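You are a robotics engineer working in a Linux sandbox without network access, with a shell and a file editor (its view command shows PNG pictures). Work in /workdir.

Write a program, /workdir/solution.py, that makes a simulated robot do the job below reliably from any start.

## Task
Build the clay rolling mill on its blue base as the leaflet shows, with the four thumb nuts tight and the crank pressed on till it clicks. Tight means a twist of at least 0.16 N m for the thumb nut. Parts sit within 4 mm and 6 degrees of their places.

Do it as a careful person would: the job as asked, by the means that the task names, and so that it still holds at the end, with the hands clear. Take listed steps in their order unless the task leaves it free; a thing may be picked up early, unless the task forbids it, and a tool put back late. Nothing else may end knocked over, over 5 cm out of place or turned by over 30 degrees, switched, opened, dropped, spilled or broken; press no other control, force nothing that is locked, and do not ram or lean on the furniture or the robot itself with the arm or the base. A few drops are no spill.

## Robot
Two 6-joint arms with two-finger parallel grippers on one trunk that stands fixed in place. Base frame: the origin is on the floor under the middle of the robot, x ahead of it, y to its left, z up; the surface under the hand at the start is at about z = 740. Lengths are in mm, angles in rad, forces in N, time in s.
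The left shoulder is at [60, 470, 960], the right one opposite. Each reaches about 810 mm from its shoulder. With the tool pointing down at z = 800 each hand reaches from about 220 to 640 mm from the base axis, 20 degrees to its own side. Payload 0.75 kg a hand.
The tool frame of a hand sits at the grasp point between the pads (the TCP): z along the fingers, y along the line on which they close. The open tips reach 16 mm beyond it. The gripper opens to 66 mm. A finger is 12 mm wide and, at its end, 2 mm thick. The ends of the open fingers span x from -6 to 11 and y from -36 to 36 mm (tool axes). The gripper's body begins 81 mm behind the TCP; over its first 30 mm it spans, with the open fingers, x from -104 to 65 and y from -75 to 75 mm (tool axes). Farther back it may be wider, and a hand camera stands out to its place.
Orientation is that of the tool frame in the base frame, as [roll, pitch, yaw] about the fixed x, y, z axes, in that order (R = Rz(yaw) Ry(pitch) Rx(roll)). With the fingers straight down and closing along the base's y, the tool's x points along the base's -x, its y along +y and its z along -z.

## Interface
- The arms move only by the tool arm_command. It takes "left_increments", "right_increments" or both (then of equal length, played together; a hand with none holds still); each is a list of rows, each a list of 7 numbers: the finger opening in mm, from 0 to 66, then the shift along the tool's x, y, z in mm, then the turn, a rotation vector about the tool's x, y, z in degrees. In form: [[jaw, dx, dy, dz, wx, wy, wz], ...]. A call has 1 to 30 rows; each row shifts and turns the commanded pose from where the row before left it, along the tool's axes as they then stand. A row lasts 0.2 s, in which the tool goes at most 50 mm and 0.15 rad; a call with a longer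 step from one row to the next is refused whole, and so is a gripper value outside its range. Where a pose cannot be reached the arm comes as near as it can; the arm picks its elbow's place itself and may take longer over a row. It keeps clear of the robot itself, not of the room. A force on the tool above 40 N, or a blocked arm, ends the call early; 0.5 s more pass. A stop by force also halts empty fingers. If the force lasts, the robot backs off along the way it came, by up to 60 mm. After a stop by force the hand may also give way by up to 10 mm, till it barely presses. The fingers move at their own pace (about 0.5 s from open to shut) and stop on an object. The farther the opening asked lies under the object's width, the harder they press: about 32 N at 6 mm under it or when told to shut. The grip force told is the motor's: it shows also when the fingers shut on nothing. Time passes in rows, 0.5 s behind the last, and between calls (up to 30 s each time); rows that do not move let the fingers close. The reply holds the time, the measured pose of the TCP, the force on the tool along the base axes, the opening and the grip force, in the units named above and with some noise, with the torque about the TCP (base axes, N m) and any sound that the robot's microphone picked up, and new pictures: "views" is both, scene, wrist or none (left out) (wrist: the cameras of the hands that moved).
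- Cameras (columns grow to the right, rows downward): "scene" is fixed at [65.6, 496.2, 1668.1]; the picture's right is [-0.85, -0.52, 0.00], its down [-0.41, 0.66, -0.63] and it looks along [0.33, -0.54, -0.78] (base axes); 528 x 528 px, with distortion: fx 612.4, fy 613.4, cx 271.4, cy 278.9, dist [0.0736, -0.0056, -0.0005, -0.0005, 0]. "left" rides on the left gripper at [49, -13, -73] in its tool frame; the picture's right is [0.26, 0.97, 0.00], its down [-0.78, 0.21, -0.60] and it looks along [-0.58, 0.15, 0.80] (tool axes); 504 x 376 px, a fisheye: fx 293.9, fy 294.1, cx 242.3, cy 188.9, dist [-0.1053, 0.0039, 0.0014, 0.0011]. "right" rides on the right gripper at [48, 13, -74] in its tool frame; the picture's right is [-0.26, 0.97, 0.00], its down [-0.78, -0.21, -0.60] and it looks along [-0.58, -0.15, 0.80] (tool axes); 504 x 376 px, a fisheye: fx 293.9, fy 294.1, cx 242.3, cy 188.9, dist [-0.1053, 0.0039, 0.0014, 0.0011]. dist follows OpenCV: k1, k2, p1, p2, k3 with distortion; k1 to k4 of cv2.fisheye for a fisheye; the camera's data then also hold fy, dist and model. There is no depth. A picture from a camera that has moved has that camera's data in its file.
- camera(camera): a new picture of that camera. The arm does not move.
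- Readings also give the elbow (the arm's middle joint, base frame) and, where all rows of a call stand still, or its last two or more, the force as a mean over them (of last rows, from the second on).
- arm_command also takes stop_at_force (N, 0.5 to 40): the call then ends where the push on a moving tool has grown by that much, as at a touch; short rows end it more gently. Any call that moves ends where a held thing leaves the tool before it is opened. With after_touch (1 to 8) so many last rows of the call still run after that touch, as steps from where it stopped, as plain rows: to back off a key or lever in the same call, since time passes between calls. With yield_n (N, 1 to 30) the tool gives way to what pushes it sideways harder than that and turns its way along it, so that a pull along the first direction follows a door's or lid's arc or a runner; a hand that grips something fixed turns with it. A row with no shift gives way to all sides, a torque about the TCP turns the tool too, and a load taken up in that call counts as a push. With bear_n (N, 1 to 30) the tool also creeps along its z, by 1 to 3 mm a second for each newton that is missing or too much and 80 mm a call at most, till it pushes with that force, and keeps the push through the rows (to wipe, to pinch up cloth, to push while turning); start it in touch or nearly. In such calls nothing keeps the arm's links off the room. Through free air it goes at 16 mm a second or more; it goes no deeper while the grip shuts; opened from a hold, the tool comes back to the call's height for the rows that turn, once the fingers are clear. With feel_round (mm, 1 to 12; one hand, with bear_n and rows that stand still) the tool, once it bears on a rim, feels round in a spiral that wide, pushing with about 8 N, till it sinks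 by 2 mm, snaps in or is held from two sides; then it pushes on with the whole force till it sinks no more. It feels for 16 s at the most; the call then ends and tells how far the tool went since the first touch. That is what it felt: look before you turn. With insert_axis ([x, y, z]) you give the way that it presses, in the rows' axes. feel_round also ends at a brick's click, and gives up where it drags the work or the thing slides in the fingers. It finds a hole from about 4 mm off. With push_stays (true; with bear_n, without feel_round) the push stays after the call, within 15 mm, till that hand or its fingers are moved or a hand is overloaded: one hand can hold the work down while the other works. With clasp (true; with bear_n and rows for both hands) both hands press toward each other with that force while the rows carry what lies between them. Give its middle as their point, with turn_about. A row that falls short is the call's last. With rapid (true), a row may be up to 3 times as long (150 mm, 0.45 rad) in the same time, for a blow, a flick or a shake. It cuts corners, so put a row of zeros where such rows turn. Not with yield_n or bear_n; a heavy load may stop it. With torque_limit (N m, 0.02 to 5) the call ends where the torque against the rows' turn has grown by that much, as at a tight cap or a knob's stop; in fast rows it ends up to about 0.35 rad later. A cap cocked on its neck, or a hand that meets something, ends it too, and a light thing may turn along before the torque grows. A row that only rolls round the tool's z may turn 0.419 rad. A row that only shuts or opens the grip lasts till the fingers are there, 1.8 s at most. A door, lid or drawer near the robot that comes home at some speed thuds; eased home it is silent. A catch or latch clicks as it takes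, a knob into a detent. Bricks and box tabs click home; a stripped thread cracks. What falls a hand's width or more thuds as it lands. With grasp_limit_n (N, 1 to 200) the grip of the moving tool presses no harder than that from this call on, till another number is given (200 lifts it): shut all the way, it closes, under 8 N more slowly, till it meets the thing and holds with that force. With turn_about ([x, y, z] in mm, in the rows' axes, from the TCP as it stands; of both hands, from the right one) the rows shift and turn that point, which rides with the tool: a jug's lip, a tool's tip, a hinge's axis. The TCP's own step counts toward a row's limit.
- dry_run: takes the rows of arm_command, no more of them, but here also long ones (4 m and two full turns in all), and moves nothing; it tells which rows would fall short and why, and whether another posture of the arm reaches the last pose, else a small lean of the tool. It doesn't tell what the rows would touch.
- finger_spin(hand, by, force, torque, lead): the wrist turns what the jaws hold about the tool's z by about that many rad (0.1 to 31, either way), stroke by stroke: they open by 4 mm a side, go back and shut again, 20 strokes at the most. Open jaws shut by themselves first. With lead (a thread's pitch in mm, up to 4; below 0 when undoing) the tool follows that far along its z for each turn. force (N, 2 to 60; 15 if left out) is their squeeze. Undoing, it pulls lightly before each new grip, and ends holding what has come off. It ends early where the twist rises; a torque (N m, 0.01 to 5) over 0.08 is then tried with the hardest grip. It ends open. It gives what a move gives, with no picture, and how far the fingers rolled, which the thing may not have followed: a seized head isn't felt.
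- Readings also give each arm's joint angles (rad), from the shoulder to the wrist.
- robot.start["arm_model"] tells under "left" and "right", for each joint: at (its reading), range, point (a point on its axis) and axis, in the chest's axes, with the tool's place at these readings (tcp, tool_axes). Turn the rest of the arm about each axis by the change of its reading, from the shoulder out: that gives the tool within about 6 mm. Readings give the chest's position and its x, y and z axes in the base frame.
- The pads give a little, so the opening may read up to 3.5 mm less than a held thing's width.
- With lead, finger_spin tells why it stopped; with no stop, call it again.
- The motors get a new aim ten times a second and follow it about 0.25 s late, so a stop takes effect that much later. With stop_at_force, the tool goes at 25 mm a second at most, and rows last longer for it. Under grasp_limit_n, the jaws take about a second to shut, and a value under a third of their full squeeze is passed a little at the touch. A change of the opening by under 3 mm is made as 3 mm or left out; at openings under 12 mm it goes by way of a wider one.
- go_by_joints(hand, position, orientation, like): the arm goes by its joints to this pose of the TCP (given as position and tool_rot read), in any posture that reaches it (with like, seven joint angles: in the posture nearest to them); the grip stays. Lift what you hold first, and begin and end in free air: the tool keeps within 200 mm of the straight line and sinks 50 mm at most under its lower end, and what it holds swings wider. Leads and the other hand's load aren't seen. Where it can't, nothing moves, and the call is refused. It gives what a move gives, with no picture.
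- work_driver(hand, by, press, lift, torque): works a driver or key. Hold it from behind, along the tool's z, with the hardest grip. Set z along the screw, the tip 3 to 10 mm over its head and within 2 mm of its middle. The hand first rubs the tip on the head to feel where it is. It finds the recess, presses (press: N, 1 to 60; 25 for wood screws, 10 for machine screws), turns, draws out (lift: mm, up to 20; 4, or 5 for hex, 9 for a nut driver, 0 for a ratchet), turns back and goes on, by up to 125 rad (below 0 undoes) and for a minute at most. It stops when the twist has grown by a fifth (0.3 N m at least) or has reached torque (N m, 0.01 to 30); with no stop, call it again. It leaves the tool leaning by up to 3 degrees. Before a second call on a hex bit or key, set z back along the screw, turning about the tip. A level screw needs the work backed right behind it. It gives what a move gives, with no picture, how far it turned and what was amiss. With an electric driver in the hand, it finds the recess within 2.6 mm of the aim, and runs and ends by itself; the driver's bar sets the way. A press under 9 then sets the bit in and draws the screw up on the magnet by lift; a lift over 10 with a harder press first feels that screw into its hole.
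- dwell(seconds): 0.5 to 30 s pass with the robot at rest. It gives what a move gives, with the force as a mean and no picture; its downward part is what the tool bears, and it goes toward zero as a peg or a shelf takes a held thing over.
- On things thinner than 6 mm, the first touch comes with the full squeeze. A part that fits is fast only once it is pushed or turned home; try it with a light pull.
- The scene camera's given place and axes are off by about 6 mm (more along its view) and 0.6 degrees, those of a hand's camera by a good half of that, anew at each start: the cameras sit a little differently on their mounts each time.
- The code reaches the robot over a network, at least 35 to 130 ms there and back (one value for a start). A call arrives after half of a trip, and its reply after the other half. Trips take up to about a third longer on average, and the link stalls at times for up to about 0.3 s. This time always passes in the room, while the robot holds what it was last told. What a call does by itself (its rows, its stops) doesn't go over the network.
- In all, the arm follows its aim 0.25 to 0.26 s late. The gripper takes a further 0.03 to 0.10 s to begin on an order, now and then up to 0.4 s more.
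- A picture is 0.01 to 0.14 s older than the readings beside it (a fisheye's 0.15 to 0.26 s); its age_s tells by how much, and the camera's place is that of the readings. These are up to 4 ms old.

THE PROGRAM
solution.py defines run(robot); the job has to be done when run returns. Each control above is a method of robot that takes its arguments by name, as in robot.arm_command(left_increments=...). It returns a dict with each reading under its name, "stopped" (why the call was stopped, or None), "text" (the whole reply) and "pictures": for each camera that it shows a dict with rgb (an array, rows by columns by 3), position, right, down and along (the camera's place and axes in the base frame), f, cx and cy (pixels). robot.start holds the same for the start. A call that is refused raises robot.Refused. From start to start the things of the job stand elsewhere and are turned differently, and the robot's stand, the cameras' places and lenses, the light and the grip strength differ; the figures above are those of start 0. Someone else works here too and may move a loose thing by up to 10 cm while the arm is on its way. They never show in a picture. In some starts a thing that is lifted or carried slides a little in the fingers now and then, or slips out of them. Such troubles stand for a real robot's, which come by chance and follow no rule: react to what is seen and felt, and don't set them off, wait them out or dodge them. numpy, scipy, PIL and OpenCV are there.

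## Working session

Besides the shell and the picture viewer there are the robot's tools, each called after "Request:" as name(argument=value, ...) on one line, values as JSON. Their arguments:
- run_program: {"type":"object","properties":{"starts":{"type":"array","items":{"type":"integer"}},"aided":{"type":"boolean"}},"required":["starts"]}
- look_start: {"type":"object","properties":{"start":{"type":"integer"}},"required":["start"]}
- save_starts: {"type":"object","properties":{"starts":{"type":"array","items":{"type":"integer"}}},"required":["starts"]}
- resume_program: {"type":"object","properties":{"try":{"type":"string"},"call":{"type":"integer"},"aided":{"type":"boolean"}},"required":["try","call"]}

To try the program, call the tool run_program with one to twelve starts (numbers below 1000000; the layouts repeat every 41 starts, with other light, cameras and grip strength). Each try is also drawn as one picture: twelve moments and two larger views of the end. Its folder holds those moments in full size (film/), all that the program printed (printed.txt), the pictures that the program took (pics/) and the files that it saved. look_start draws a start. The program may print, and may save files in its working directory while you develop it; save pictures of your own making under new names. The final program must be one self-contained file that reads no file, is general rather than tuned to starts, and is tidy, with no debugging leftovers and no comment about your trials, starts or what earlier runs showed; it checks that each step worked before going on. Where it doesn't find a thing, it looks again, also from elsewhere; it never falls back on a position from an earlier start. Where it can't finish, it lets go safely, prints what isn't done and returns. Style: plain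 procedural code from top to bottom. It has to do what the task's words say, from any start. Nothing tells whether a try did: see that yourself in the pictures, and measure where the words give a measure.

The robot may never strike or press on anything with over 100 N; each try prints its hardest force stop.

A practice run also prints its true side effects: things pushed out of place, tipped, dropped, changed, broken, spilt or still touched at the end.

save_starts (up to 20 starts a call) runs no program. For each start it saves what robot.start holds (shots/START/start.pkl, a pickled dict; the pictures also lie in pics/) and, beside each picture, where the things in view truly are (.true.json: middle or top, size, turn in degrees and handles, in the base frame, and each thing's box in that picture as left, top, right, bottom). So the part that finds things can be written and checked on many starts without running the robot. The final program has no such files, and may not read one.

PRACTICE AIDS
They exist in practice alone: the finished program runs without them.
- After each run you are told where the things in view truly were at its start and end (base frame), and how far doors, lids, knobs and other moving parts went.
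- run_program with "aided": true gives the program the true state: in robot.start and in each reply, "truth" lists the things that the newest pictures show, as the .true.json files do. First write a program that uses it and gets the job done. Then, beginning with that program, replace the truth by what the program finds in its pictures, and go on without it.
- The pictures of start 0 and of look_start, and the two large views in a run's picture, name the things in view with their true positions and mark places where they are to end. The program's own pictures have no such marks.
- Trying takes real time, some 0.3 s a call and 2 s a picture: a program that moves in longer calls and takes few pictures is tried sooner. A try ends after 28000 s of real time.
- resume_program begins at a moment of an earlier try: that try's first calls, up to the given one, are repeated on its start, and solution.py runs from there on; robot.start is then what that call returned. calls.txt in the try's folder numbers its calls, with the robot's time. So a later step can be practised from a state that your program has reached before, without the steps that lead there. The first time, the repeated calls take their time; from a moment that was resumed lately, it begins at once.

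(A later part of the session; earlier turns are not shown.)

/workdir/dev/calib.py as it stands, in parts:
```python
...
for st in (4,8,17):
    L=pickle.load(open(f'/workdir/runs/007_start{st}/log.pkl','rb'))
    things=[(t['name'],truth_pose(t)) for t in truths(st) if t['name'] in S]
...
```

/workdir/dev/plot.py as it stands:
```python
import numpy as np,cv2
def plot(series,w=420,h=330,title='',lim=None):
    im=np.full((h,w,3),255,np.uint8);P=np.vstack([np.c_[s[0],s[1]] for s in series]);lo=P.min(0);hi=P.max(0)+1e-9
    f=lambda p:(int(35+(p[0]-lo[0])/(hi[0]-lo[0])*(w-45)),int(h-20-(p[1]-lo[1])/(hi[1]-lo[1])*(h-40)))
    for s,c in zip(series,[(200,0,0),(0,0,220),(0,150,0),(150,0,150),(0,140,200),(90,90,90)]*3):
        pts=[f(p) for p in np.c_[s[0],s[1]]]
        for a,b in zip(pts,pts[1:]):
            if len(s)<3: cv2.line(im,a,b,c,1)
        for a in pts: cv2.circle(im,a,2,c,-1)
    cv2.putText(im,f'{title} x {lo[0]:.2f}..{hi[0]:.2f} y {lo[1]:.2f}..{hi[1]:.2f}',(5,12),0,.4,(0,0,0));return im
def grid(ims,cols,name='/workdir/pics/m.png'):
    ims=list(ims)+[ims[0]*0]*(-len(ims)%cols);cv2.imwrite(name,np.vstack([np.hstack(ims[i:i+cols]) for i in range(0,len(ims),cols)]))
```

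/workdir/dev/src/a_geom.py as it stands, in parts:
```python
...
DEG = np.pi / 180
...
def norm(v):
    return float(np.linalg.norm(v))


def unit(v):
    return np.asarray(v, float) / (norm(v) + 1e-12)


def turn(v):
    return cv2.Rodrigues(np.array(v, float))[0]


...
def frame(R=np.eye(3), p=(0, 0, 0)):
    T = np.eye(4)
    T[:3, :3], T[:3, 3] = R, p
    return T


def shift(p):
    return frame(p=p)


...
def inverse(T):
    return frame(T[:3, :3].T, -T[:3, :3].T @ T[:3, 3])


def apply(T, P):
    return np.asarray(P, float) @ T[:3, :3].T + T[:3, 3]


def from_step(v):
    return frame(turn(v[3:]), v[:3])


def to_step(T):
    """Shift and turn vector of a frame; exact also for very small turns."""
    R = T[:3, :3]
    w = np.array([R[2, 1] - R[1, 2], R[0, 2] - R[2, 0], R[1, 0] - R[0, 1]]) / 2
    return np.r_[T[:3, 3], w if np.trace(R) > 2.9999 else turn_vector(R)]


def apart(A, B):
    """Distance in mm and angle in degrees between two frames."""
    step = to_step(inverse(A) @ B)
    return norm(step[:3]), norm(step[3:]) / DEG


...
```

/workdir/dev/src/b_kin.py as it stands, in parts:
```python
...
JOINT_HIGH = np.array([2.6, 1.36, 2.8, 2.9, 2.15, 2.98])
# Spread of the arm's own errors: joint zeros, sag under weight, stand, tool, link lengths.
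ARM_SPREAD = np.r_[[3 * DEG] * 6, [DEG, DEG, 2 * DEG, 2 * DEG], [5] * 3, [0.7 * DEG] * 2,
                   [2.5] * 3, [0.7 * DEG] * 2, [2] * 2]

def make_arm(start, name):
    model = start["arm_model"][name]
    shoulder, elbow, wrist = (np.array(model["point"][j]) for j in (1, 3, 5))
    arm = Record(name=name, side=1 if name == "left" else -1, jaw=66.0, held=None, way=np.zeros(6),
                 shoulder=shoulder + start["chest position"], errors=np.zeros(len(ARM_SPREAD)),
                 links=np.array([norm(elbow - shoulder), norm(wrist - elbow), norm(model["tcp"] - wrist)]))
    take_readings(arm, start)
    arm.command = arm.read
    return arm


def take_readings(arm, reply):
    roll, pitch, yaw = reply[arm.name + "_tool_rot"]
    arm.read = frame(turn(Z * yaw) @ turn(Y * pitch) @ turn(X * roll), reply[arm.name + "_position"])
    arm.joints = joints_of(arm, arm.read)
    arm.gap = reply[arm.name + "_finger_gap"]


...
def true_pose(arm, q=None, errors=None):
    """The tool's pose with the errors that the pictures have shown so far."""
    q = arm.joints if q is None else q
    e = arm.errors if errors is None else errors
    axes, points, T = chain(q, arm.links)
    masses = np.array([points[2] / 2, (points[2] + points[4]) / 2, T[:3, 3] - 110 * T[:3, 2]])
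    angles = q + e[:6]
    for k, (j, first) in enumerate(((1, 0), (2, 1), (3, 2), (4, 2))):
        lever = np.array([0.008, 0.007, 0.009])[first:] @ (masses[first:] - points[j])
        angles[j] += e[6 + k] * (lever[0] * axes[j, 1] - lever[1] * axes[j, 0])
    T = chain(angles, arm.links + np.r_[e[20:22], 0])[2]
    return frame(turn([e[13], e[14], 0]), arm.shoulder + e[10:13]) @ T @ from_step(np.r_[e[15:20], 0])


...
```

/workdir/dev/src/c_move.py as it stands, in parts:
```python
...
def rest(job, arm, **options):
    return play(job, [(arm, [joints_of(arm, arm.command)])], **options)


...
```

View /workdir/pics/m.png

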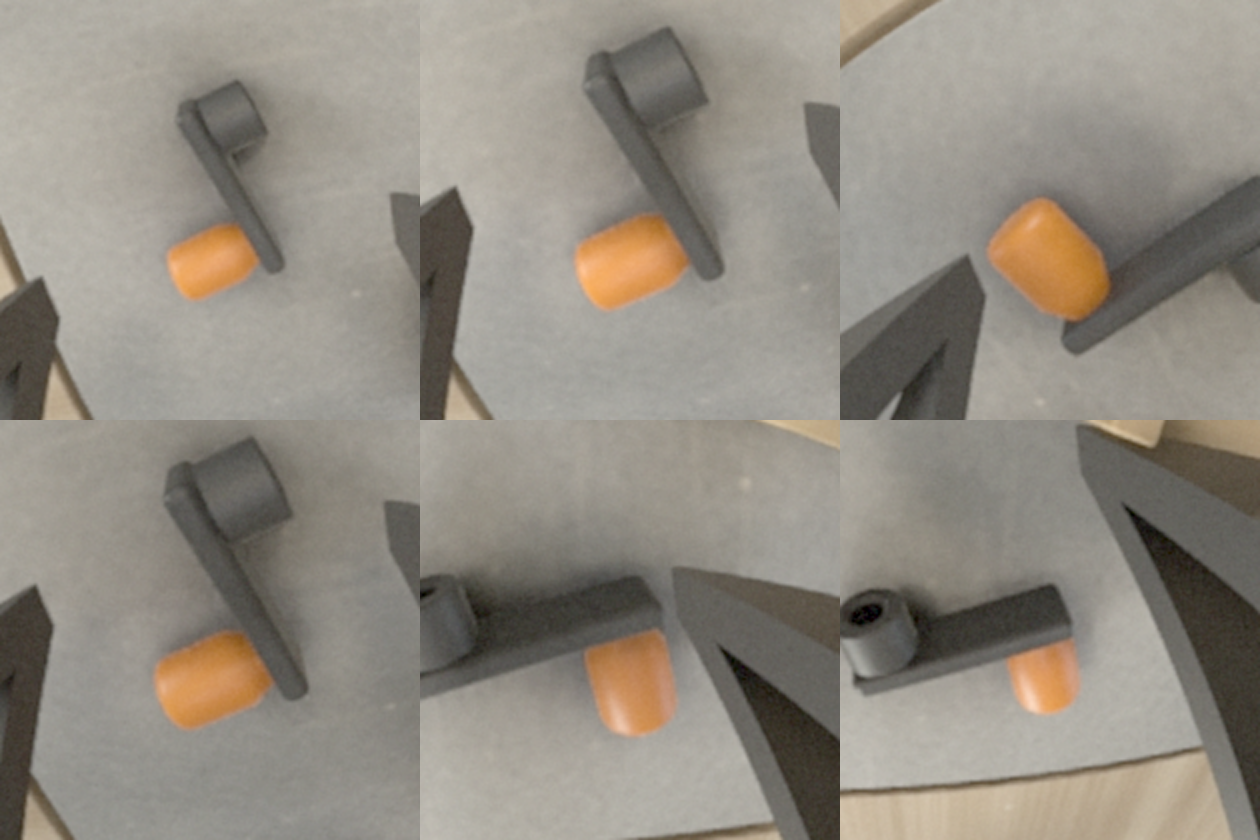

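```bash
cd /workdir/dev; cat > src/d_kit.py <<'E'

# ---------------------------------------------------------------- the kit's shapes

def box(x, y, z, colour=None):
    low, high = np.array([x, y, z], float).T
    return Record(form="box", a=low, b=high, colour=colour)


def rod(a, b, r, colour=None):
    return Record(form="rod", a=np.array(a, float), b=np.array(b, float), r=r, colour=colour)


def across(n):
    u = unit(np.cross(n, X if abs(n[0]) < 0.8 else Y))
    return u, np.cross(n, u)


def line(a, b, gap=3.0):
    """Points on an edge, each with the edge's direction."""
    a, b = np.array(a, float), np.array(b, float)
    count = max(2, round(norm(b - a) / gap))
    return np.c_[a + (np.arange(count)[:, None] + 0.5) / count * (b - a), np.tile(unit(b - a), (count, 1))]


def ring(centre, n, r, gap=3.0):
    u, v = across(n)
    angle = np.linspace(0, 2 * np.pi, max(12, int(6.3 * r / gap)), endpoint=False)[:, None]
    return np.c_[centre + r * (np.cos(angle) * u + np.sin(angle) * v), np.cos(angle) * v - np.sin(angle) * u]


def edges_of(solid):
    if solid.form == "rod":
        return np.vstack([ring(end, unit(solid.b - solid.a), solid.r) for end in (solid.a, solid.b)])
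    corners = [np.where(high, solid.b, solid.a) for high in product((0, 1), repeat=3)]
    return np.vstack([line(corners[k], corners[k | bit]) for k in range(8) for bit in (1, 2, 4) if not k & bit])


def skin_of(solid, gap=5.0):
    """Points on the faces of a solid."""
    if solid.form == "rod":
        n = unit(solid.b - solid.a)
        rings = [ring(c, n, solid.r, gap) for c in line(solid.a, solid.b, gap)[:, :3]]
        rings += [ring(c, n, 0.7 * solid.r, gap) for c in (solid.a, solid.b)]
        return np.vstack(rings)[:, :3]
    marks = [line(X * a, X * b, gap)[:, 0] for a, b in zip(solid.a, solid.b)]
    return np.array([p for k in range(3) for p in product(*marks[:k], (solid.a[k], solid.b[k]), *marks[k + 1:])])


def make_kind(name, count, solids, marks=(), lies=0.0, period=np.pi):
    """marks: edges of holes; lies: height of its origin when at rest; period: turn after which it looks alike."""
    kind = Record(name=name, count=count, solids=solids, lies=lies, period=period)
    kind.rims = [edges_of(s)[:, :3] for s in solids]
    kind.edges = np.vstack([edges_of(s) for s in solids] + list(marks))
    skins = [skin_of(s) for s in solids]
    kind.skin = np.vstack(skins)
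    kind.paint = np.concatenate([[s.colour or ""] * len(p) for s, p in zip(solids, skins)])
    kind.cloud = np.vstack(kind.rims + skins)
    kind.middle = (kind.cloud.min(0) + kind.cloud.max(0)) / 2
    kind.radius = np.linalg.norm(kind.cloud - kind.middle, axis=1).max()
    kind.colour = solids[0].colour
    return kind


PLATE, STUD_TOP, STUD_X, STUD_Y, POCKET_X = 14.0, 126.0, 27.0, 66.5, 45.0
PAIR = (-1, 1)


def make_block(name, height, colour):
    holes = [ring(np.array([s * STUD_X, 0, height]), Z, 4.5, 2) for s in PAIR]
    return make_kind(name, 2, [box((-39, 39), (-10, 10), (0, height), colour)], holes)


def make_roller(name, journal, colour):
    solids = [rod((0, -54.5, 0), (0, 54.5, 0), 16, colour), rod((0, -journal, 0), (0, 78, 0), 4)]
    return make_kind(name, 1, solids, lies=22.0, period=np.pi if journal == 78 else 2 * np.pi)


POCKET = [(-10.6, -30.7), (10.6, -30.7), (10.6, 30.7), (-10.6, 30.7)]
BASE = make_kind("base", 1, [box((-75, 75), (-90, 90), (0, PLATE), "blue")] + [
    rod((s * STUD_X, t * STUD_Y, PLATE), (s * STUD_X, t * STUD_Y, STUD_TOP - 3), 3.9) for s in PAIR for t in PAIR], [
    line((s * POCKET_X + a[0], a[1], PLATE), (s * POCKET_X + b[0], b[1], PLATE))
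    for s in PAIR for a, b in zip(POCKET, POCKET[1:] + POCKET)])
BEARING = make_block("bearing block", 30, "black")
SPACER = make_block("spacer", 37, "red")
CAP = make_block("cap", 30, "yellow")
IDLER = make_roller("idle roller", 78, "white")
DRIVER = make_roller("drive roller", 98, "green")
BOARD = make_kind("feed board", 2, [
    box((-26, 26), (-52, 52), (48.5, 54), "wood"), box((-9.5, 9.5), (-29.5, 29.5), (0, 48.5), "wood"),
    box((-26, 26), (-52, -44.3), (54, 70), "wood"), box((-26, 26), (44.3, 52), (54, 70), "wood")])
NUT = make_kind("thumb nut", 4, [rod((0, 0, 0), (0, 0, 17.5), 12.6, "yellow")], [ring(Z * 17.5, Z, 3.8, 2)], period=0.1)
CRANK = make_kind("crank", 1, [
    rod((45, -26, 0), (45, -53, 0), 10.5, "orange"), rod((0, 0, 0), (0, -18, 0), 10.5, "black"),
    box((-10, 55), (-24, -18), (-9, 9), "black")], [ring(np.zeros(3), Y, 4.5, 2)], lies=11.0, period=2 * np.pi)
KINDS = [BASE, BOARD, DRIVER, IDLER, SPACER, CAP, CRANK, BEARING, NUT]
# The wooden rest is placed from the rollers that lie on it.
REST = make_kind("roller rest", 1, [box((-60, 60), (-37, 37), (0, 12))])

# One finger, from its pad outward, as two convex pieces.
FINGER = [np.array([(9.5, -0.5, 17.5), (-2, -0.5, 17.5), (9.5, 2.5, 17.5), (-28, 6, -56), (-28, 24, -56),
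                    (19, 0, -38), (20.5, 26, -38)]),
          np.array([(x, y, z) for y in (3.5, 25.5) for x, z in (
              (19, -36), (24.5, -39.5), (27, -46), (26.5, -53), (23, -75), (-28, -75), (-28, -55))])]

E
cat > src/e_see.py <<'E'

# ---------------------------------------------------------------- pictures

def project(lens, P):
    r = np.hypot(P[:, 0], P[:, 1]) + 1e-9
    angle = np.minimum(np.arctan2(r, P[:, 2]), 1.35)
    bent = angle * np.polyval([*lens["dist"][::-1], 1], angle ** 2) / r
    return np.c_[lens["cx"] + lens["f"] * bent * P[:, 0], lens["cy"] + lens["fy"] * bent * P[:, 1]]


def ray(lens, uv):
    v = (uv - np.array([lens["cx"], lens["cy"]])) / [lens["f"], lens["fy"]]
    angles = np.linspace(0, 1.35, 200)
    angle = np.interp(norm(v), angles * np.polyval([*lens["dist"][::-1], 1], angles ** 2), angles)
    return np.r_[np.sin(angle) * unit(v), np.cos(angle)]


def pixels(image, uv):
    """Values at these pixels; zero outside the picture."""
    u, v = np.round(uv).astype(int).T
    inside = (u >= 0) & (v >= 0) & (u < image.shape[1]) & (v < image.shape[0])
    return np.where(inside, image[v * inside, u * inside], np.zeros(1, image.dtype))


def fill(image, uv):
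    cv2.fillConvexPoly(image, cv2.convexHull(np.round(uv * 4).astype(np.int32)), 1, shift=2)


def grow(mask, by):
    return cv2.dilate(mask.astype(np.uint8), np.ones((2 * by + 1, 2 * by + 1), np.uint8)) > 0


def open_view(picture):
    smooth = cv2.GaussianBlur(picture["rgb"].astype(np.float32), (0, 0), 0.7)
    red, green, blue = np.moveaxis(16 * np.sqrt(smooth + 8), 2, 0)
    v, u = np.mgrid[:smooth.shape[0], :smooth.shape[1]]
    free = (u > 2) & (v > 2) & (u < u.max() - 2) & (v < v.max() - 2)
    free &= np.hypot(u - picture["cx"], v - picture["cy"]) < 262
    tones = np.dstack([(red + green + blue) / 3, 1.3 * (red - green), 1.1 * (blue - (red + green) / 2)])
    return Record(lens=picture, smooth=smooth, tones=tones, free=free)


def hide_fingers(view, arm):
    mask = np.zeros(view.free.shape, np.uint8)
    for side, piece in product(PAIR, FINGER):
        corners = apply(inverse(arm.mount), (piece + Y * arm.gap / 2) * [1, side, 1])
        for k in range(len(corners)):
            for other in corners[:k]:
                fill(mask, project(view.lens, np.vstack([np.linspace(corners[k], other, 4), corners.mean(0)])))
    view.free &= ~grow(mask, 2)


def sort_colours(view, arm):
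    """Masks of the kit's colours, judged against the grey of the table."""
    image = cv2.GaussianBlur(view.smooth, (0, 0), 0.7) + 4
    sample = image[view.free][::5]
    tint = np.log(sample / sample[:, 1:2]) - np.log(arm.grey / arm.grey[1])
    table = sample[(np.abs(tint).max(1) < (0.06 if arm.knows_grey else 0.2)) & (sample[:, 1] > 55)]
    if len(table) > 600:
        arm.grey, arm.knows_grey = np.median(table, 0), True
    red, light, blue = np.moveaxis(np.log(image / arm.grey), 2, 0)
    red, blue = red - light, blue - light
    view.tints = np.dstack([red, blue, light])
    plain = (np.abs(red) < 0.12) & (np.abs(blue) < 0.17)
    view.colours = {
        "blue": (red < -0.12) & (blue > 0.1),
        "green": (red < -0.2) & (blue < -0.08),
        "red": (red > 0.55) & (blue > -0.35),
        "orange": (red > 0.4) & (blue < -0.4),
        "yellow": (red > 0.05) & (red < 0.45) & (blue < -0.6),
        "wood": (red > 0.1) & (red < 0.42) & (blue < -0.2) & (blue > -0.65),
        "black": plain & (light < -0.5),
        "white": plain & (light > 0.22),
        "grey": plain & (light > -0.5) & (light < 0.25)}


def hidden(solids, eye, P):
    """Which of the points lie behind or in one of the solids."""
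    d = P - eye
    d[np.abs(d) < 1e-9] = 1e-9
    result = np.zeros(len(P), bool)
    for s in solids:
        if s.form == "box":
            t0, t1 = (s.a + 0.15 - eye) / d, (s.b - 0.15 - eye) / d
            enter, leave = np.minimum(t0, t1).max(1), np.maximum(t0, t1).min(1)
        else:
            n = unit(s.b - s.a)
            along, speed = (eye - s.a) @ n, d @ n + 1e-9
            off, drift = eye - s.a - along * n, d - speed[:, None] * n
            a, b = (drift ** 2).sum(1) + 1e-9, drift @ off
            root = np.sqrt(np.maximum(b * b - a * (off @ off - (s.r - 0.15) ** 2), 0))
            t0, t1 = (0.15 - along) / speed, (norm(s.b - s.a) - 0.15 - along) / speed
            enter = np.maximum((-b - root) / a, np.minimum(t0, t1))
            leave = np.minimum((-b + root) / a, np.maximum(t0, t1))
        result |= (enter < leave) & (enter < 1) & (leave > 0)
    return result


def in_sight(view, kind, C, P, others):
    """Which points of a thing at C, in the camera's frame, the picture can show."""
    Q = apply(C, P)
    seen = (Q[:, 2] > 10) & pixels(view.free, project(view.lens, Q))
    seen[seen] = ~hidden(kind.solids, inverse(C)[:3, 3], P[seen])
    for other, back in others:
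        seen[seen] = ~hidden(other.solids, back[:3, 3], apply(back, Q[seen]))
    return seen


def outline(kind, eye):
    edges = [kind.edges]
    for s in kind.solids:
        if s.form == "rod":
            n = unit(s.b - s.a)
            out = eye - s.a - n * (n @ (eye - s.a))
            sine = s.r / norm(out)
            for side in PAIR if sine < 0.95 else ():
                flank = s.r * (unit(out) * sine + side * np.cross(n, unit(out)) * np.sqrt(1 - sine ** 2))
                edges.append(line(s.a + flank, s.b + flank))
    return np.vstack(edges)


def silhouette(view, kind, C, colour=None):
    mask = np.zeros(view.free.shape, np.uint8)
    for solid, rim in zip(kind.solids, kind.rims):
        Q = apply(C, rim)
        if colour in (None, solid.colour) and (Q[:, 2] > 5).any():
            fill(mask, project(view.lens, Q[Q[:, 2] > 5]))
    return mask > 0


def edge_points(view, C, edges):
    """Pixels of edge points, the normals there, and how a step of the thing shifts them along these."""
    P = edges[:, :3]
    uv = project(view.lens, apply(C, P))
    slopes = np.stack([(project(view.lens, apply(C, P + 0.01 * axis)) - uv) / 0.01 for axis in (X, Y, Z)], 2)
    along = np.einsum("nij,nj->ni", slopes, edges[:, 3:])
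    normal = along[:, ::-1] * [1, -1] / (np.linalg.norm(along, axis=1)[:, None] + 1e-9)
    J = np.einsum("ni,nij->nj", normal, slopes)
    return uv, normal, np.c_[J, np.cross(P, J)]


def find_edges(view, uv, normal, span):
    """How far along its normal each point's edge lies, and how clear it is."""
    gap = 0.5 if span < 8 else 1.0
    steps = np.arange(-span - 2 * gap, span + 2.01 * gap, gap)
    profile = 0
    for aside in (-1.5, 0, 1.5):
        at = (uv + aside * normal[:, ::-1] * [1, -1])[:, None] + steps[:, None] * normal[:, None]
        profile = profile + cv2.remap(view.tones, at.astype(np.float32), None, cv2.INTER_LINEAR,
                                      borderMode=cv2.BORDER_REPLICATE) / 3
    slope = np.linalg.norm(profile[:, 2:] - profile[:, :-2], axis=2) / (2 * gap)
    before, here, after, steps = slope[:, :-2], slope[:, 1:-1], slope[:, 2:], steps[2:-2]
    score = np.sqrt(here) * (here >= before) * (here >= after) * np.exp(-0.5 * (steps / (0.8 * span)) ** 2)
    best = np.arange(len(uv)), score.argmax(1)
    a, b, c = before[best], here[best], after[best]
    offset = steps[best[1]] + gap * np.clip(0.5 * (a - c) / np.minimum(a - 2 * b + c, -1e-6), -0.5, 0.5)
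    return offset, np.clip((b - 1.2) / 4, 0, 1) * (score[best] > 0)


def find_mount(arm, picture):
    """The hand camera's true place on the gripper, from the edges of the open fingers."""
    given = frame(np.array([picture["right"], picture["down"], picture["along"]]).T, picture["position"])
    given = from_step(to_step(inverse(arm.read) @ given))
    finger = np.vstack([line((-4.18, 0.9, 8), (-23.84, 6.36, -46), 2.5), line((7.9, 0.08, 16.9), (2.6, 0.08, 16.9), 0.9),
                        line((10, 5.06, 10), (16.02, 18.03, -20), 1.7)]) + np.r_[Y * arm.gap / 2, 0, 0, 0]
    edges = np.vstack([finger, finger * [1, -1, 1, 1, -1, 1]])
    view, firmness, best = open_view(picture), np.diag(np.r_[[3.0] * 3, [0.004] * 3] ** -2), (-1, None)
    for guess in [np.zeros(3), *(3 * np.eye(3)), *(-3 * np.eye(3))]:
        step = np.r_[guess, 0, 0, 0]
        for span in (16, 14, 10, 8, 6, 4, 3, 2, 2):
            uv, normal, J = edge_points(view, inverse(given) @ from_step(step), edges)
            offset, weight = find_edges(view, uv, normal, span)
            weight *= pixels(view.free, uv) / (1 + (4 * offset / span) ** 2)
            step += np.linalg.solve(J.T @ (weight[:, None] * J) + firmness, J.T @ (weight * offset) - firmness @ step)
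        if weight.sum() > best[0]:
            best = weight.sum(), step
    return inverse(from_step(best[1])) @ given


# ---------------------------------------------------------------- where things are
#
# One Kalman filter holds the errors of both arms and the poses of all things. A thing's pose is
# kept relative to what carries it: the table, an arm or the base.

ARM_STATE = len(ARM_SPREAD)


def slot(job, item):
    if item.kind is None:
        first = ARM_STATE * (item is job.arms[1])
        return slice(first, first + ARM_STATE)
    first = 2 * ARM_STATE + 6 * [t is item for t in job.things].index(True)
    return slice(first, first + 6)


def place_of(item):
    if item is None:
        return np.eye(4)
    return true_pose(item) if item.kind is None else place_of(item.carrier) @ item.pose


def loosen(job, thing, mm, degrees, afresh=False):
    """Widens what is known of a thing's pose, by these spreads along and about the room's axes."""
    own, R = slot(job, thing), place_of(thing)[:3, :3]
    if afresh:
        job.doubt[own], job.doubt[:, own] = 0, 0
    axes = np.kron(np.eye(2), R.T) * np.r_[np.ones(3) * mm, np.ones(3) * degrees * DEG]
    job.doubt[own, own] += axes @ axes.T


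def put_on_table(job, thing, T, mm, degrees):
    thing.carrier, thing.pose = None, T
    give = 1.5 if thing.kind in (IDLER, DRIVER, CRANK) else 0.15
    loosen(job, thing, (mm, mm, give), (give, give, degrees), afresh=True)


def add_thing(job, kind, T, mm, degrees):
    thing = Record(kind=kind, seen=0, missed=0, seen_at=-1, fitted=False, number=job.count)
    job.count += 1
    job.things.append(thing)
    job.doubt = np.pad(job.doubt, (0, 6))
    put_on_table(job, thing, T, mm, degrees)
    return thing


def forget(job, thing):
    own = slot(job, thing)
    job.doubt = np.delete(np.delete(job.doubt, own, 0), own, 1)
    job.things = [t for t in job.things if t is not thing]


def adjoint(T):
    R = T[:3, :3]
    return np.block([[R, np.cross(T[:3, 3], R.T).T], [np.zeros((3, 3)), R]])


def sensitivity(job, item):
    """How the filter's state moves an arm's tool or a thing, in its own axes."""
    A = np.zeros((6, len(job.doubt)))
    if item.kind is None:
        if item.slopes is None:
            back = inverse(true_pose(item))
            item.slopes = np.array([to_step(back @ true_pose(item, None, item.errors + 1e-5 * e)) / 1e-5
                                    for e in np.eye(ARM_STATE)]).T
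        A[:, slot(job, item)] = item.slopes
        return A
    A[:, slot(job, item)] = np.eye(6)
    return A if item.carrier is None else A + adjoint(inverse(item.pose)) @ sensitivity(job, item.carrier)


def expect(job, arm, thing):
    """A thing's pose in the camera, its sensitivity and its covariance."""
    T = inverse(true_pose(arm)) @ place_of(thing)
    A = sensitivity(job, thing) - adjoint(inverse(T)) @ sensitivity(job, arm)
    floor = np.diag(np.r_[[0.25] * 3, [0.25 / thing.kind.radius] * 3] ** 2)
    return inverse(arm.mount) @ T, A, A @ job.doubt @ A.T + floor


def best_shift(view, kind, C, span):
    """The shift in the picture that lays a thing's shape best over its colour."""
    shape = silhouette(view, kind, C, kind.colour)
    x, y, w, h = cv2.boundingRect(shape.astype(np.uint8))
    if w == 0:
        return np.zeros(2)
    pad = span + 4
    image = np.pad((view.colours[kind.colour] - 0.4) * view.free, pad).astype(np.float32)
    shape = np.pad(shape[y:y + h, x:x + w], 4)
    stencil = (1.5 * shape - 0.5 * grow(shape, 4)).astype(np.float32)
    score = cv2.matchTemplate(image[y:y + h + 2 * pad, x:x + w + 2 * pad], stencil, cv2.TM_CCORR)
    score -= 0.03 * shape.sum() * (np.indices(score.shape) / span - 1).__pow__(2).sum(0)
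    return np.array(cv2.minMaxLoc(score)[3], float) - span


def colour_share(view, kind, C, others):
    """The share of a thing's visible faces that has its colour, and how many pixels these cover."""
    thin = max(1, len(kind.skin) // 500)
    P, paint = kind.skin[::thin], kind.paint[::thin]
    seen = in_sight(view, kind, C, P, others) & (paint != "")
    if not seen.any():
        return 0.0, 0.0
    Q = apply(C, P[seen])
    uv, paint = project(view.lens, Q), paint[seen]
    hits = sum(pixels(view.colours[c], uv[paint == c]).sum() for c in set(paint))
    return hits / len(uv), thin * 12 * (view.lens["f"] ** 2 / (Q ** 2).sum(1)).sum()


def fit(job, view, arm, thing):
    """Fits a thing's edges to the picture, starting from where it is expected."""
    kind = thing.kind
    C0, A, S = expect(job, arm, thing)
    middle = apply(C0, kind.middle)
    others = []
    for other, C in view.scene:
        centre = apply(C, other.kind.middle)
        wide = sum(np.arcsin(min(1, k.radius / norm(c))) for k, c in ((kind, middle), (other.kind, centre)))
        if other is not thing and unit(centre) @ unit(middle) > np.cos(wide):
            others.append((other.kind, inverse(C)))
    step, C, edges = np.zeros(6), C0, None
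    for lap in range(8):
        if lap in (0, 2, 5):
            edges = outline(kind, inverse(C)[:3, 3])
            edges = edges[in_sight(view, kind, C, edges[:, :3], others)]
            if len(edges) < 14:
                return None
        uv, normal, J = edge_points(view, C, edges)
        if lap == 0:
            unsure = np.percentile(np.sqrt(np.einsum("ni,ij,nj->n", J, S, J)), 85)
            span = np.clip(2 * unsure + 1.5, 2, 11)
        if lap == 0 and unsure > 3 and thing.carrier is None:
            offset, weight = normal @ best_shift(view, kind, C, int(min(3 * unsure, 45))), np.full(len(uv), 0.05)
        else:
            offset, clear = find_edges(view, uv, normal, span)
            weight = clear / (1 + (3 * offset / span) ** 2) / (0.3 * span) ** 2
            span = max(0.68 * span, 2.0)
        H = J.T @ (weight[:, None] * J)
        pull = np.linalg.solve(np.eye(6) + H @ S, J.T @ (weight * offset) + H @ step)
        step = S @ pull
        C = C0 @ from_step(step)
    shape = silhouette(view, kind, C)
    rim = ~(pixels(shape, uv + 2.5 * normal) & pixels(shape, uv - 2.5 * normal))
    rim = rim if rim.sum() > 8 else np.ones(len(uv), bool)
    share, area = colour_share(view, kind, C, others)
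    whole = ~hidden(kind.solids, inverse(C)[:3, 3], kind.edges[:, :3])
    return Record(C=C, A=A, S=S, H=H, pull=pull, surprise=np.sqrt(step @ pull), share=share, area=area, shape=shape,
                  support=np.mean(((np.abs(offset) < 1.3) & (clear > 0.3))[rim]),
                  shown=in_sight(view, kind, C, kind.edges[whole, :3], others).mean())


def absorb(job, result):
    gain = job.doubt @ result.A.T
    change = gain @ result.pull
    job.doubt = job.doubt - gain @ np.linalg.solve(np.eye(6) + result.H @ result.S, result.H) @ gain.T
    job.doubt = (job.doubt + job.doubt.T) / 2
    for arm in job.arms:
        arm.errors = arm.errors + change[slot(job, arm)]
    for thing in job.things:
        thing.pose = thing.pose @ from_step(change[slot(job, thing)])


def fade(job, arm):
    """The passing part of an arm's error is lost as the arm moves on."""
    mm, degrees = apart(arm.faded_at, arm.read)
    keep, last = 0.85 * np.exp(-(mm + 3 * degrees) / 80), slot(job, arm).stop
    own = slice(last - 6, last)
    arm.errors[-6:] *= keep
    job.doubt[own] *= keep
    job.doubt[:, own] *= keep
    job.doubt[own, own] += (1 - keep ** 2) * np.diag(ARM_SPREAD[-6:] ** 2)
    arm.faded_at, arm.slopes = arm.read, None

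E
python3 - <<'E'
import re
s=open('src/b_kin.py').read()
s=s.replace("# Spread of the arm's own errors: joint zeros, sag under weight, stand, tool, link lengths.","# Spread of an arm's own errors: joint zeros, sag under weight, stand, tool, link lengths, and a passing rest.")
s=s.replace("[2.5] * 3, [0.7 * DEG] * 2, [2] * 2]","[2.5] * 3, [0.7 * DEG] * 2, [2] * 2, [0.5] * 3, [0.15 * DEG] * 3]")
s=s.replace("@ T @ from_step(np.r_[e[15:20], 0])","@ T @ from_step(np.r_[e[15:20], 0] + e[22:])")
s=s.replace("arm = Record(name=name,","arm = Record(name=name, kind=None, grey=np.full(3, 130.0), knows_grey=False, slopes=None,\n                ")
s=s.replace("    arm.command = arm.read\n","    arm.command = arm.faded_at = arm.read\n")
open('src/b_kin.py','w').write(s)
E
cat > off.py <<'E'
import glob,pickle,sys,time,json
exec(''.join(open(f).read() for f in sorted(glob.glob('/workdir/dev/src/[a-y]*.py'))))
np.set_printoptions(suppress=True,linewidth=170,precision=2)
NAMES={'rolling mill base':BASE,'bearing block':BEARING,'spacer block':SPACER,'cap block':CAP,'idle roller':IDLER,'drive roller':DRIVER,'feed board':BOARD,'thumb nut':NUT,'hand crank':CRANK,'roller rest':REST}
def tpose(t):
    k=NAMES[t['name']];c=np.array(t['centre']);y=t['yaw']*DEG
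    if k in(IDLER,DRIVER): return frame(turn(Z*(y+np.pi)),c)@shift([0,10*(k is DRIVER),0])
    if k is CRANK: return frame(turn(Z*y),c)@shift([-22.5,27,0])
    return frame(turn(Z*(y+np.pi/2)),[c[0],c[1],740])
def alltruth(log):
    T={}
    for r in log:
        tr=r.get('truth',[]);tr=tr['things'] if isinstance(tr,dict) else tr
        for t in tr:
            if t['name'] in NAMES: T[(t['name'],round(t['centre'][0]/4),round(t['centre'][1]/4))]=t
    return [(NAMES[t['name']],tpose(t)) for t in T.values()]
def newjob(start):
    job=Record(arms=[make_arm(start,h) for h in('left','right')],things=[],count=0,doubt=np.diag(np.tile(ARM_SPREAD,2)**2),looks=0,robot=None)
    for a in job.arms: a.mount=find_mount(a,start['pictures'][a.name])
    return job
def overlay(job,view,arm,sc=1.25,things=None):
    im=cv2.resize((255*(view.lens['rgb'][:,:,::-1]/255.)**.75).astype(np.uint8),None,fx=sc,fy=sc,interpolation=cv2.INTER_CUBIC)
    cam=inverse(true_pose(arm)@arm.mount);sc_=[(t,cam@place_of(t)) for t in job.things]
    for t,C in sc_:
        e=outline(t.kind,inverse(C)[:3,3]);e=e[in_sight(view,t.kind,C,e[:,:3],[(o.kind,inverse(D)) for o,D in sc_ if o is not t])]
        if len(e):
            for q in project(view.lens,apply(C,e[:,:3])): cv2.circle(im,tuple(np.round(((q+.5)*sc-.5)*4).astype(int)),3,(255,0,255) if t.seen_at==job.looks else (0,255,255),-1,cv2.LINE_AA,2)
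    return im
E
cat > t1.py <<'E'
from off import *
from plot import grid
ims=[];stats={};rec=[]
for d in sorted(glob.glob('/workdir/runs/014_*')):
    log=pickle.load(open(d+'/log.pkl','rb'));job=newjob(log[0]);t0=time.time()
    for k,T in alltruth(log):
        t=add_thing(job,k,T,.4,.4)
    for lap in range(2):
      if lap:
        job.doubt[:]=0;job.doubt[:56,:56]=np.diag(np.tile(ARM_SPREAD,2)**2)
        for t in job.things: put_on_table(job,t,t.pose,.5,.5)
      for r in log[1:]:
        arm=job.arms['right' in r['pictures']];take_readings(arm,r);fade(job,arm);job.looks+=1
        view=open_view(r['pictures'][arm.name]);hide_fingers(view,arm);sort_colours(view,arm);out=[]
        for t in sorted([t for t in job.things if t.kind is not REST],key=lambda t:-t.kind.radius):
            cam=inverse(true_pose(arm)@arm.mount);view.scene=[(o,cam@place_of(o)) for o in job.things]
            f=fit(job,view,arm,t)
            if f is None: continue
            if f.share>.4 and f.support>.45 and f.shown>.3 and f.surprise<6: absorb(job,f);t.seen_at=job.looks
            if lap and f.shown>.5: stats.setdefault(t.kind.name,[]).append((f.share,f.support,f.surprise))
        if lap:
            if d.endswith('start1') : ims.append(overlay(job,view,arm,.85))
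            cam=inverse(true_pose(arm)@arm.mount)
            rec.append((d,arm.name,r['pictures'][arm.name],arm.mount,arm.gap,arm.grey,[(t.kind.name,cam@place_of(t),t.seen_at==job.looks) for t in job.things]))
    print(d[-8:],len(job.things),round(time.time()-t0,1),*[a.errors[:6]/DEG for a in job.arms],[a.grey.round() for a in job.arms])
for k,v in stats.items(): print(k,len(v),*np.percentile(v,[5,50,95],axis=0).T)
grid([ims[i] for i in(0,1,2,7,9,10,11,14,15)],3);pickle.dump(rec,open('rec.pkl','wb'))
E
python3 t1.py
```

```text
4_start1 17 4.6 [-1.28  1.08 -0.93  4.05 -0.06  0.09] [ 0.71  1.16 -0.01 -1.84 -0.3   3.04] [array([129., 129., 123.], dtype=float32), array([155., 154., 144.], dtype=float32)]
_start13 17 4.1 [ 0.1   0.36 -1.54  0.1  -0.69  2.46] [-1.36  0.29  2.    4.41 -1.08 -2.03] [array([162., 158., 145.], dtype=float32), array([186., 178., 160.], dtype=float32)]
4_start2 17 3.9 [ 2.15  0.13 -1.52 -5.49 -1.59 -1.44] [ 0.16  1.47  1.16 -0.53  0.98  2.57] [array([144., 139., 122.], dtype=float32), array([132., 123., 108.], dtype=float32)]
_start21 17 3.8 [ 0.83  0.8  -0.07 -2.77 -1.15  0.67] [ 1.36  0.44 -1.66 -4.78  0.78 -2.56] [array([154., 155., 145.], dtype=float32), array([167., 164., 153.], dtype=float32)]
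4_start3 17 3.8 [-0.44 -0.33 -0.89  1.7  -0.12 -2.85] [-0.86  1.92 -0.85  2.5   1.15  1.21] [array([158., 147., 129.], dtype=float32), array([141., 137., 122.], dtype=float32)]
4_start7 17 3.6 [-1.49  1.08 -1.63  4.74  1.41  4.26] [-1.38  0.84  0.61  3.15  2.3  -2.44] [array([118., 119., 115.], dtype=float32), array([139., 141., 131.], dtype=float32)]
base 50 [0.4  0.7  0.83] [0.91 0.96 1.  ] [0.14 1.1  2.71]
drive roller 45 [0.64 0.8  0.88] [0.8  0.94 0.98] [0.83 1.51 2.95]
spacer 70 [0.62 0.86 0.97] [0.88 0.94 1.  ] [1.2  2.24 3.9 ]
bearing block 79 [0.64 0.94 0.99] [0.91 0.96 1.  ] [1.05 1.8  2.77]
cap 76 [0.39 0.81 0.91] [0.83 0.96 1.  ] [1.1  1.92 3.61]
thumb nut 160 [0.12 0.41 0.48] [0.59 0.7  0.89] [0.52 1.28 2.51]
idle roller 45 [0.41 0.59 0.7 ] [0.84 0.92 0.98] [0.86 1.38 2.67]
feed board 76 [0.54 0.84 0.97] [0.86 0.95 1.  ] [0.76 1.75 2.76]
crank 42 [0.69 0.86 0.92] [0.82 0.91 0.96] [1.07 1.84 2.99]
```

View /workdir/pics/m.png

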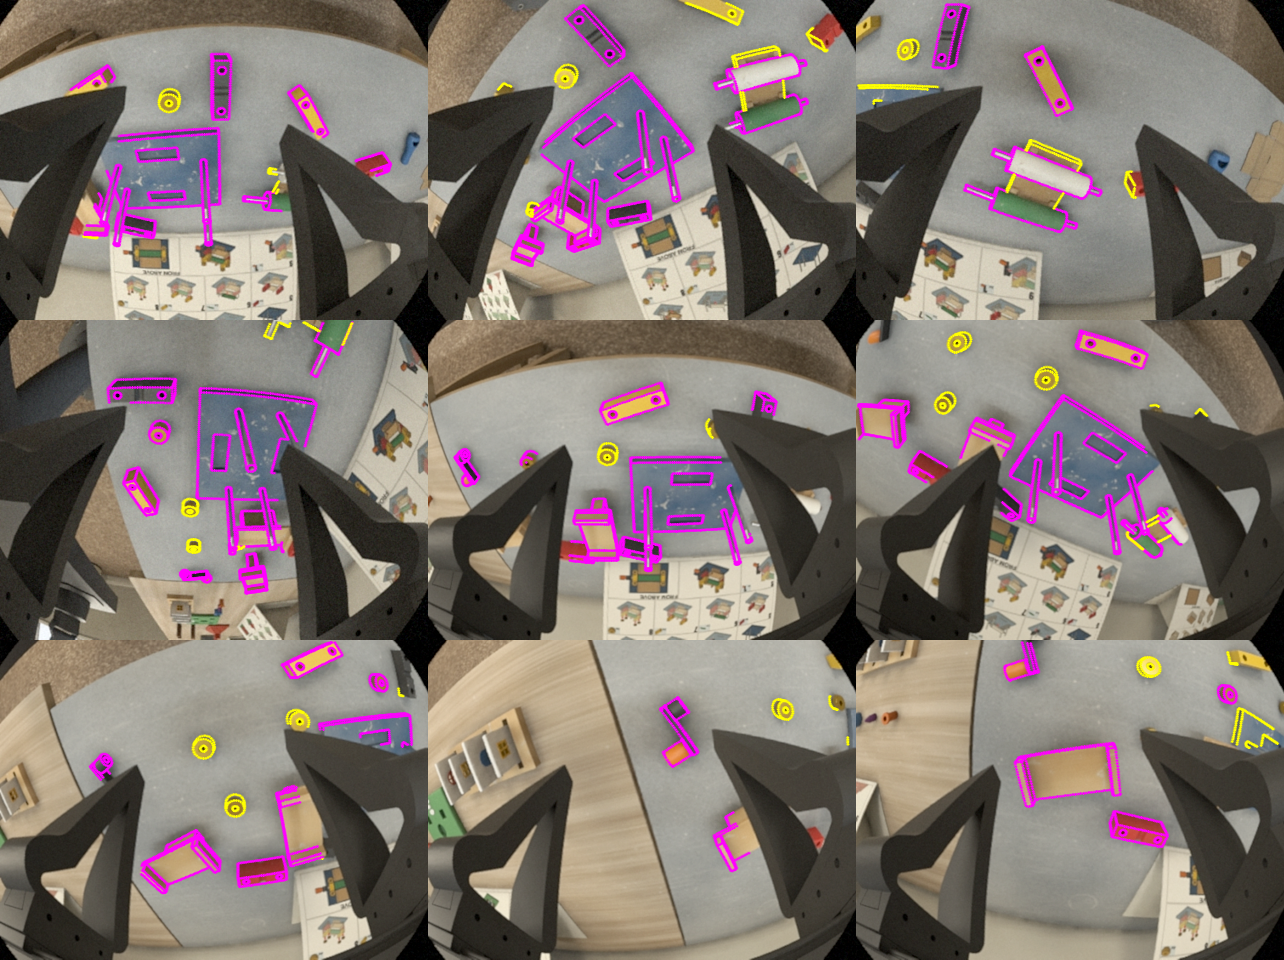

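```bash
cd /workdir/dev
cat > t2.py <<'E'
from off import *
from plot import *
rec=pickle.load(open('rec.pkl','rb'));K={k.name:k for k in KINDS+[REST]};ims=[];S={}
for d,h,p,M,gap,grey,th in rec:
    view=open_view(p);arm=Record(mount=M,gap=gap,grey=grey,knows_grey=True);hide_fingers(view,arm);sort_colours(view,arm)
    sil=[silhouette(view,K[n],C) for n,C,ok in th];cnt=np.sum([grow(s,2) for s in sil],0)
    for (n,C,ok),s in zip(th,sil):
        if n=='thumb nut' and norm(C[:3,3])<330 and view.free[s].size and view.free[s].all():
            u,v=project(p,apply(C,[[0,0,9]]))[0]
            if 24<u<480 and 24<v<350: ims.append((abs(unit(C[:3,3])@C[:3,2]),cv2.resize(cv2.getRectSubPix(p['rgb'][:,:,::-1].copy(),(44,44),(u,v)),(160,160),interpolation=cv2.INTER_CUBIC)))
        if ok or n=='thumb nut':
            for c in set(x.colour for x in K[n].solids)-{None}:
                m=~grow(~silhouette(view,K[n],C,c),1)&view.free&(cnt==1)
                if m.sum()>20: S.setdefault(n+' '+c,[]).append(view.tints[m][np.random.randint(m.sum(),size=60)])
    tab=Record(solids=[Record(colour=None)],rims=[np.array([[x,y,0] for x in range(-170,170,20) for y in range(-300,300,20)])])
    Cb=[C for n,C,ok in th if n=='base'][0];uv=project(p,apply(Cb,np.c_[np.random.uniform(-170,150,300),np.random.uniform(-330,330,300),np.zeros(300)]))
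    ok=pixels(view.free&(cnt==0),uv);uv=uv[ok].round().astype(int);S.setdefault('table',[]).append(view.tints[uv[:,1],uv[:,0]])
for k,v in S.items(): v=np.vstack(v);print(k.ljust(22),*np.percentile(v,[2,10,50,90,98],axis=0).T)
ims.sort(key=lambda x:x[0]);ims=[ims[i][1] for i in np.linspace(0,len(ims)-1,16).astype(int)]
top=np.vstack([np.hstack(ims[:8]),np.hstack(ims[8:])])
cols=dict(zip(S,[(0,0,0)]*20));cols.update({'base blue':(200,80,0),'drive roller green':(0,160,0),'idle roller white':(255,255,255),'spacer red':(0,0,220),'cap yellow':(0,230,230),'thumb nut yellow':(200,0,200),'feed board wood':(60,120,170),'crank orange':(0,130,255),'table':(255,255,0)})
A=np.full((640,1280,3),150,np.uint8)
for k,v in S.items():
    for r,b,l in np.vstack(v)[::3]:
        A[int(np.clip(160-b*240,0,639)),int(np.clip(220+r*280,0,639))]=cols[k];A[int(np.clip(160-l*240,0,639)),int(np.clip(1120+b*240,641,1279))]=cols[k]
cv2.imwrite('/workdir/pics/m.png',np.vstack([top,A]));pickle.dump(S,open('tints.pkl','wb'))
E
python3 t2.py
```

```text
bearing block black    [-0.02 -0.01  0.01  0.04  0.06] [-0.09 -0.06 -0.02  0.01  0.03] [-1.67 -1.34 -0.89 -0.54 -0.41]
spacer red             [0.46 0.69 1.02 1.21 1.39] [-0.28 -0.19 -0.11 -0.04 -0.01] [-1.79 -1.32 -0.93 -0.57 -0.41]
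cap yellow             [0.1  0.17 0.23 0.28 0.34] [-1.79 -1.35 -1.05 -0.68 -0.46] [-0.69 -0.45  0.    0.27  0.32]
drive roller green     [-0.49 -0.44 -0.36 -0.2  -0.01] [-0.5  -0.45 -0.36 -0.22 -0.03] [-0.84 -0.59 -0.14 -0.01  0.06]
feed board wood        [0.11 0.16 0.2  0.27 0.31] [-0.49 -0.43 -0.33 -0.26 -0.21] [-0.86 -0.5   0.    0.19  0.26]
thumb nut yellow       [0.   0.07 0.23 0.31 0.38] [-1.44 -1.16 -0.83 -0.22 -0.06] [-1.09 -0.73 -0.46  0.17  0.44]
base blue              [-0.28 -0.23 -0.15 -0.09 -0.01] [0.02 0.11 0.17 0.23 0.26] [-0.88 -0.62 -0.37 -0.22 -0.13]
table                  [-0.02 -0.01 -0.    0.01  0.03] [-0.03 -0.01  0.    0.02  0.03] [-0.36 -0.15  0.02  0.11  0.16]
idle roller white      [-0.04 -0.01  0.02  0.05  0.07] [-0.11 -0.08 -0.03 -0.    0.05] [-0.32 -0.01  0.37  0.49  0.53]
crank black            [-0.03 -0.01  0.01  0.08  0.43] [-0.43 -0.08 -0.01  0.02  0.04] [-2.02 -1.61 -0.96 -0.6  -0.47]
crank orange           [0.02 0.19 0.56 0.65 0.68] [-1.16 -1.05 -0.71 -0.12 -0.  ] [-1.76 -0.94 -0.31 -0.09 -0.01]
```

View /workdir/pics/m.png

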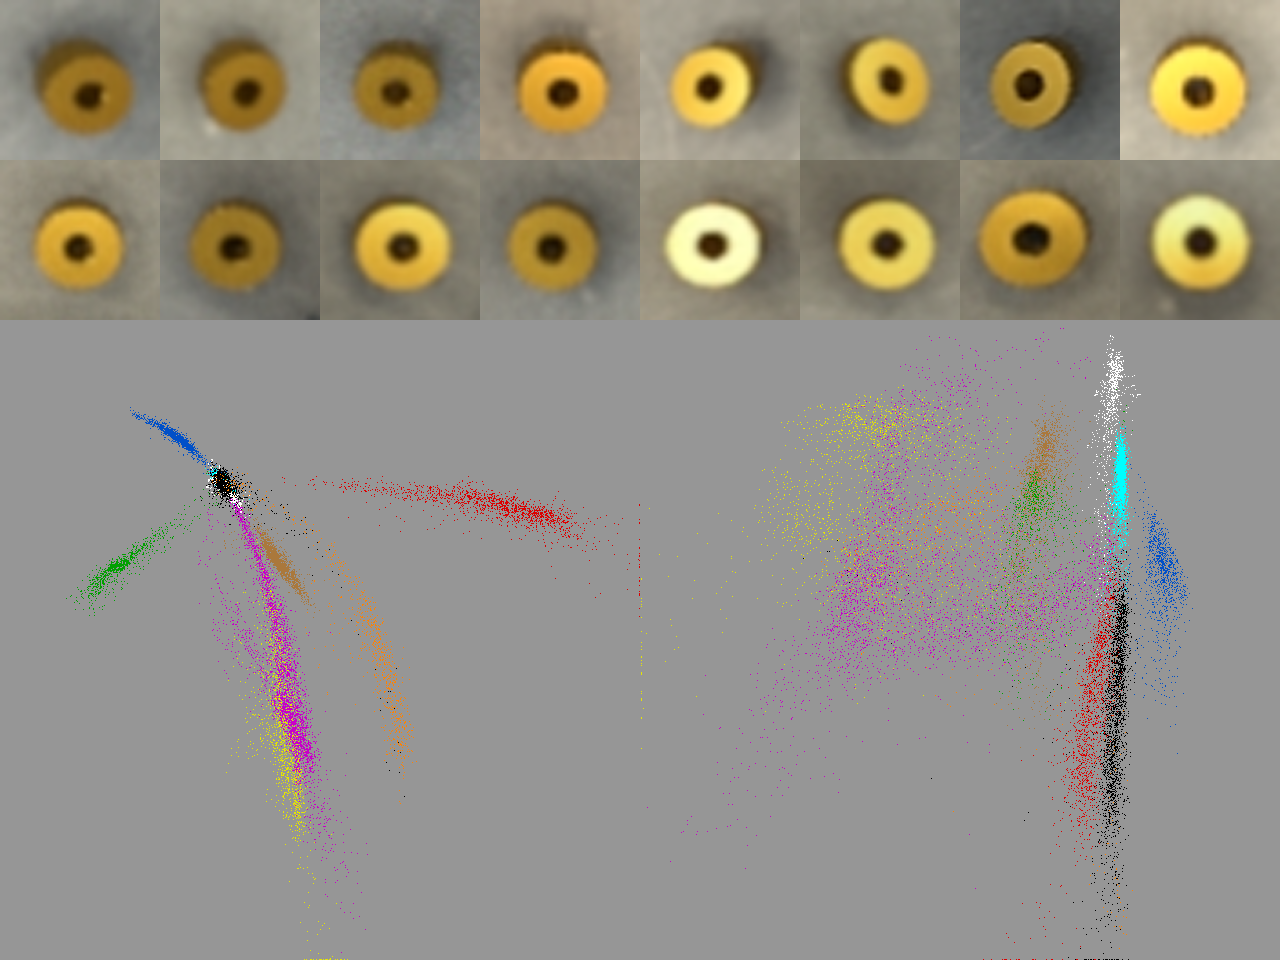

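```bash
cd /workdir; python3 - <<'E'
import cv2,numpy as np,glob
out=[]
for f in glob.glob('runs/00[4-7]*/pics/*_[lr]*.png')+glob.glob('runs/013*/pics/*_right.png'):
    im=cv2.imread(f);b,g,r=np.moveaxis(np.log(im.astype(float)+4),2,0);m=((b-g)<-.65)&(r-g>.1)&(r-g<.5)
    n,l,s,c=cv2.connectedComponentsWithStats(m.astype(np.uint8))
    for k in range(1,n):
        x,y,w,h,a=s[k]
        if a>500 and .7<w/h<1.4 and a>.55*w*h and a<.8*w*h and x>3 and y>3 and max(w,h)<75:
            S=int(max(w,h)*1.5);out.append((a,cv2.resize((255*(cv2.getRectSubPix(im,(S,S),(x+w/2,y+h/2))/255.)**.6).astype(np.uint8),(210,210),interpolation=cv2.INTER_CUBIC)))
out.sort(key=lambda x:-x[0]);o=[x[1] for x in out[:18]];o+=[o[0]*0]*(-len(o)%6)
cv2.imwrite('pics/m.png',np.vstack([np.hstack(o[i:i+6]) for i in range(0,len(o),6)]))
E
```

```text
(no output)
```

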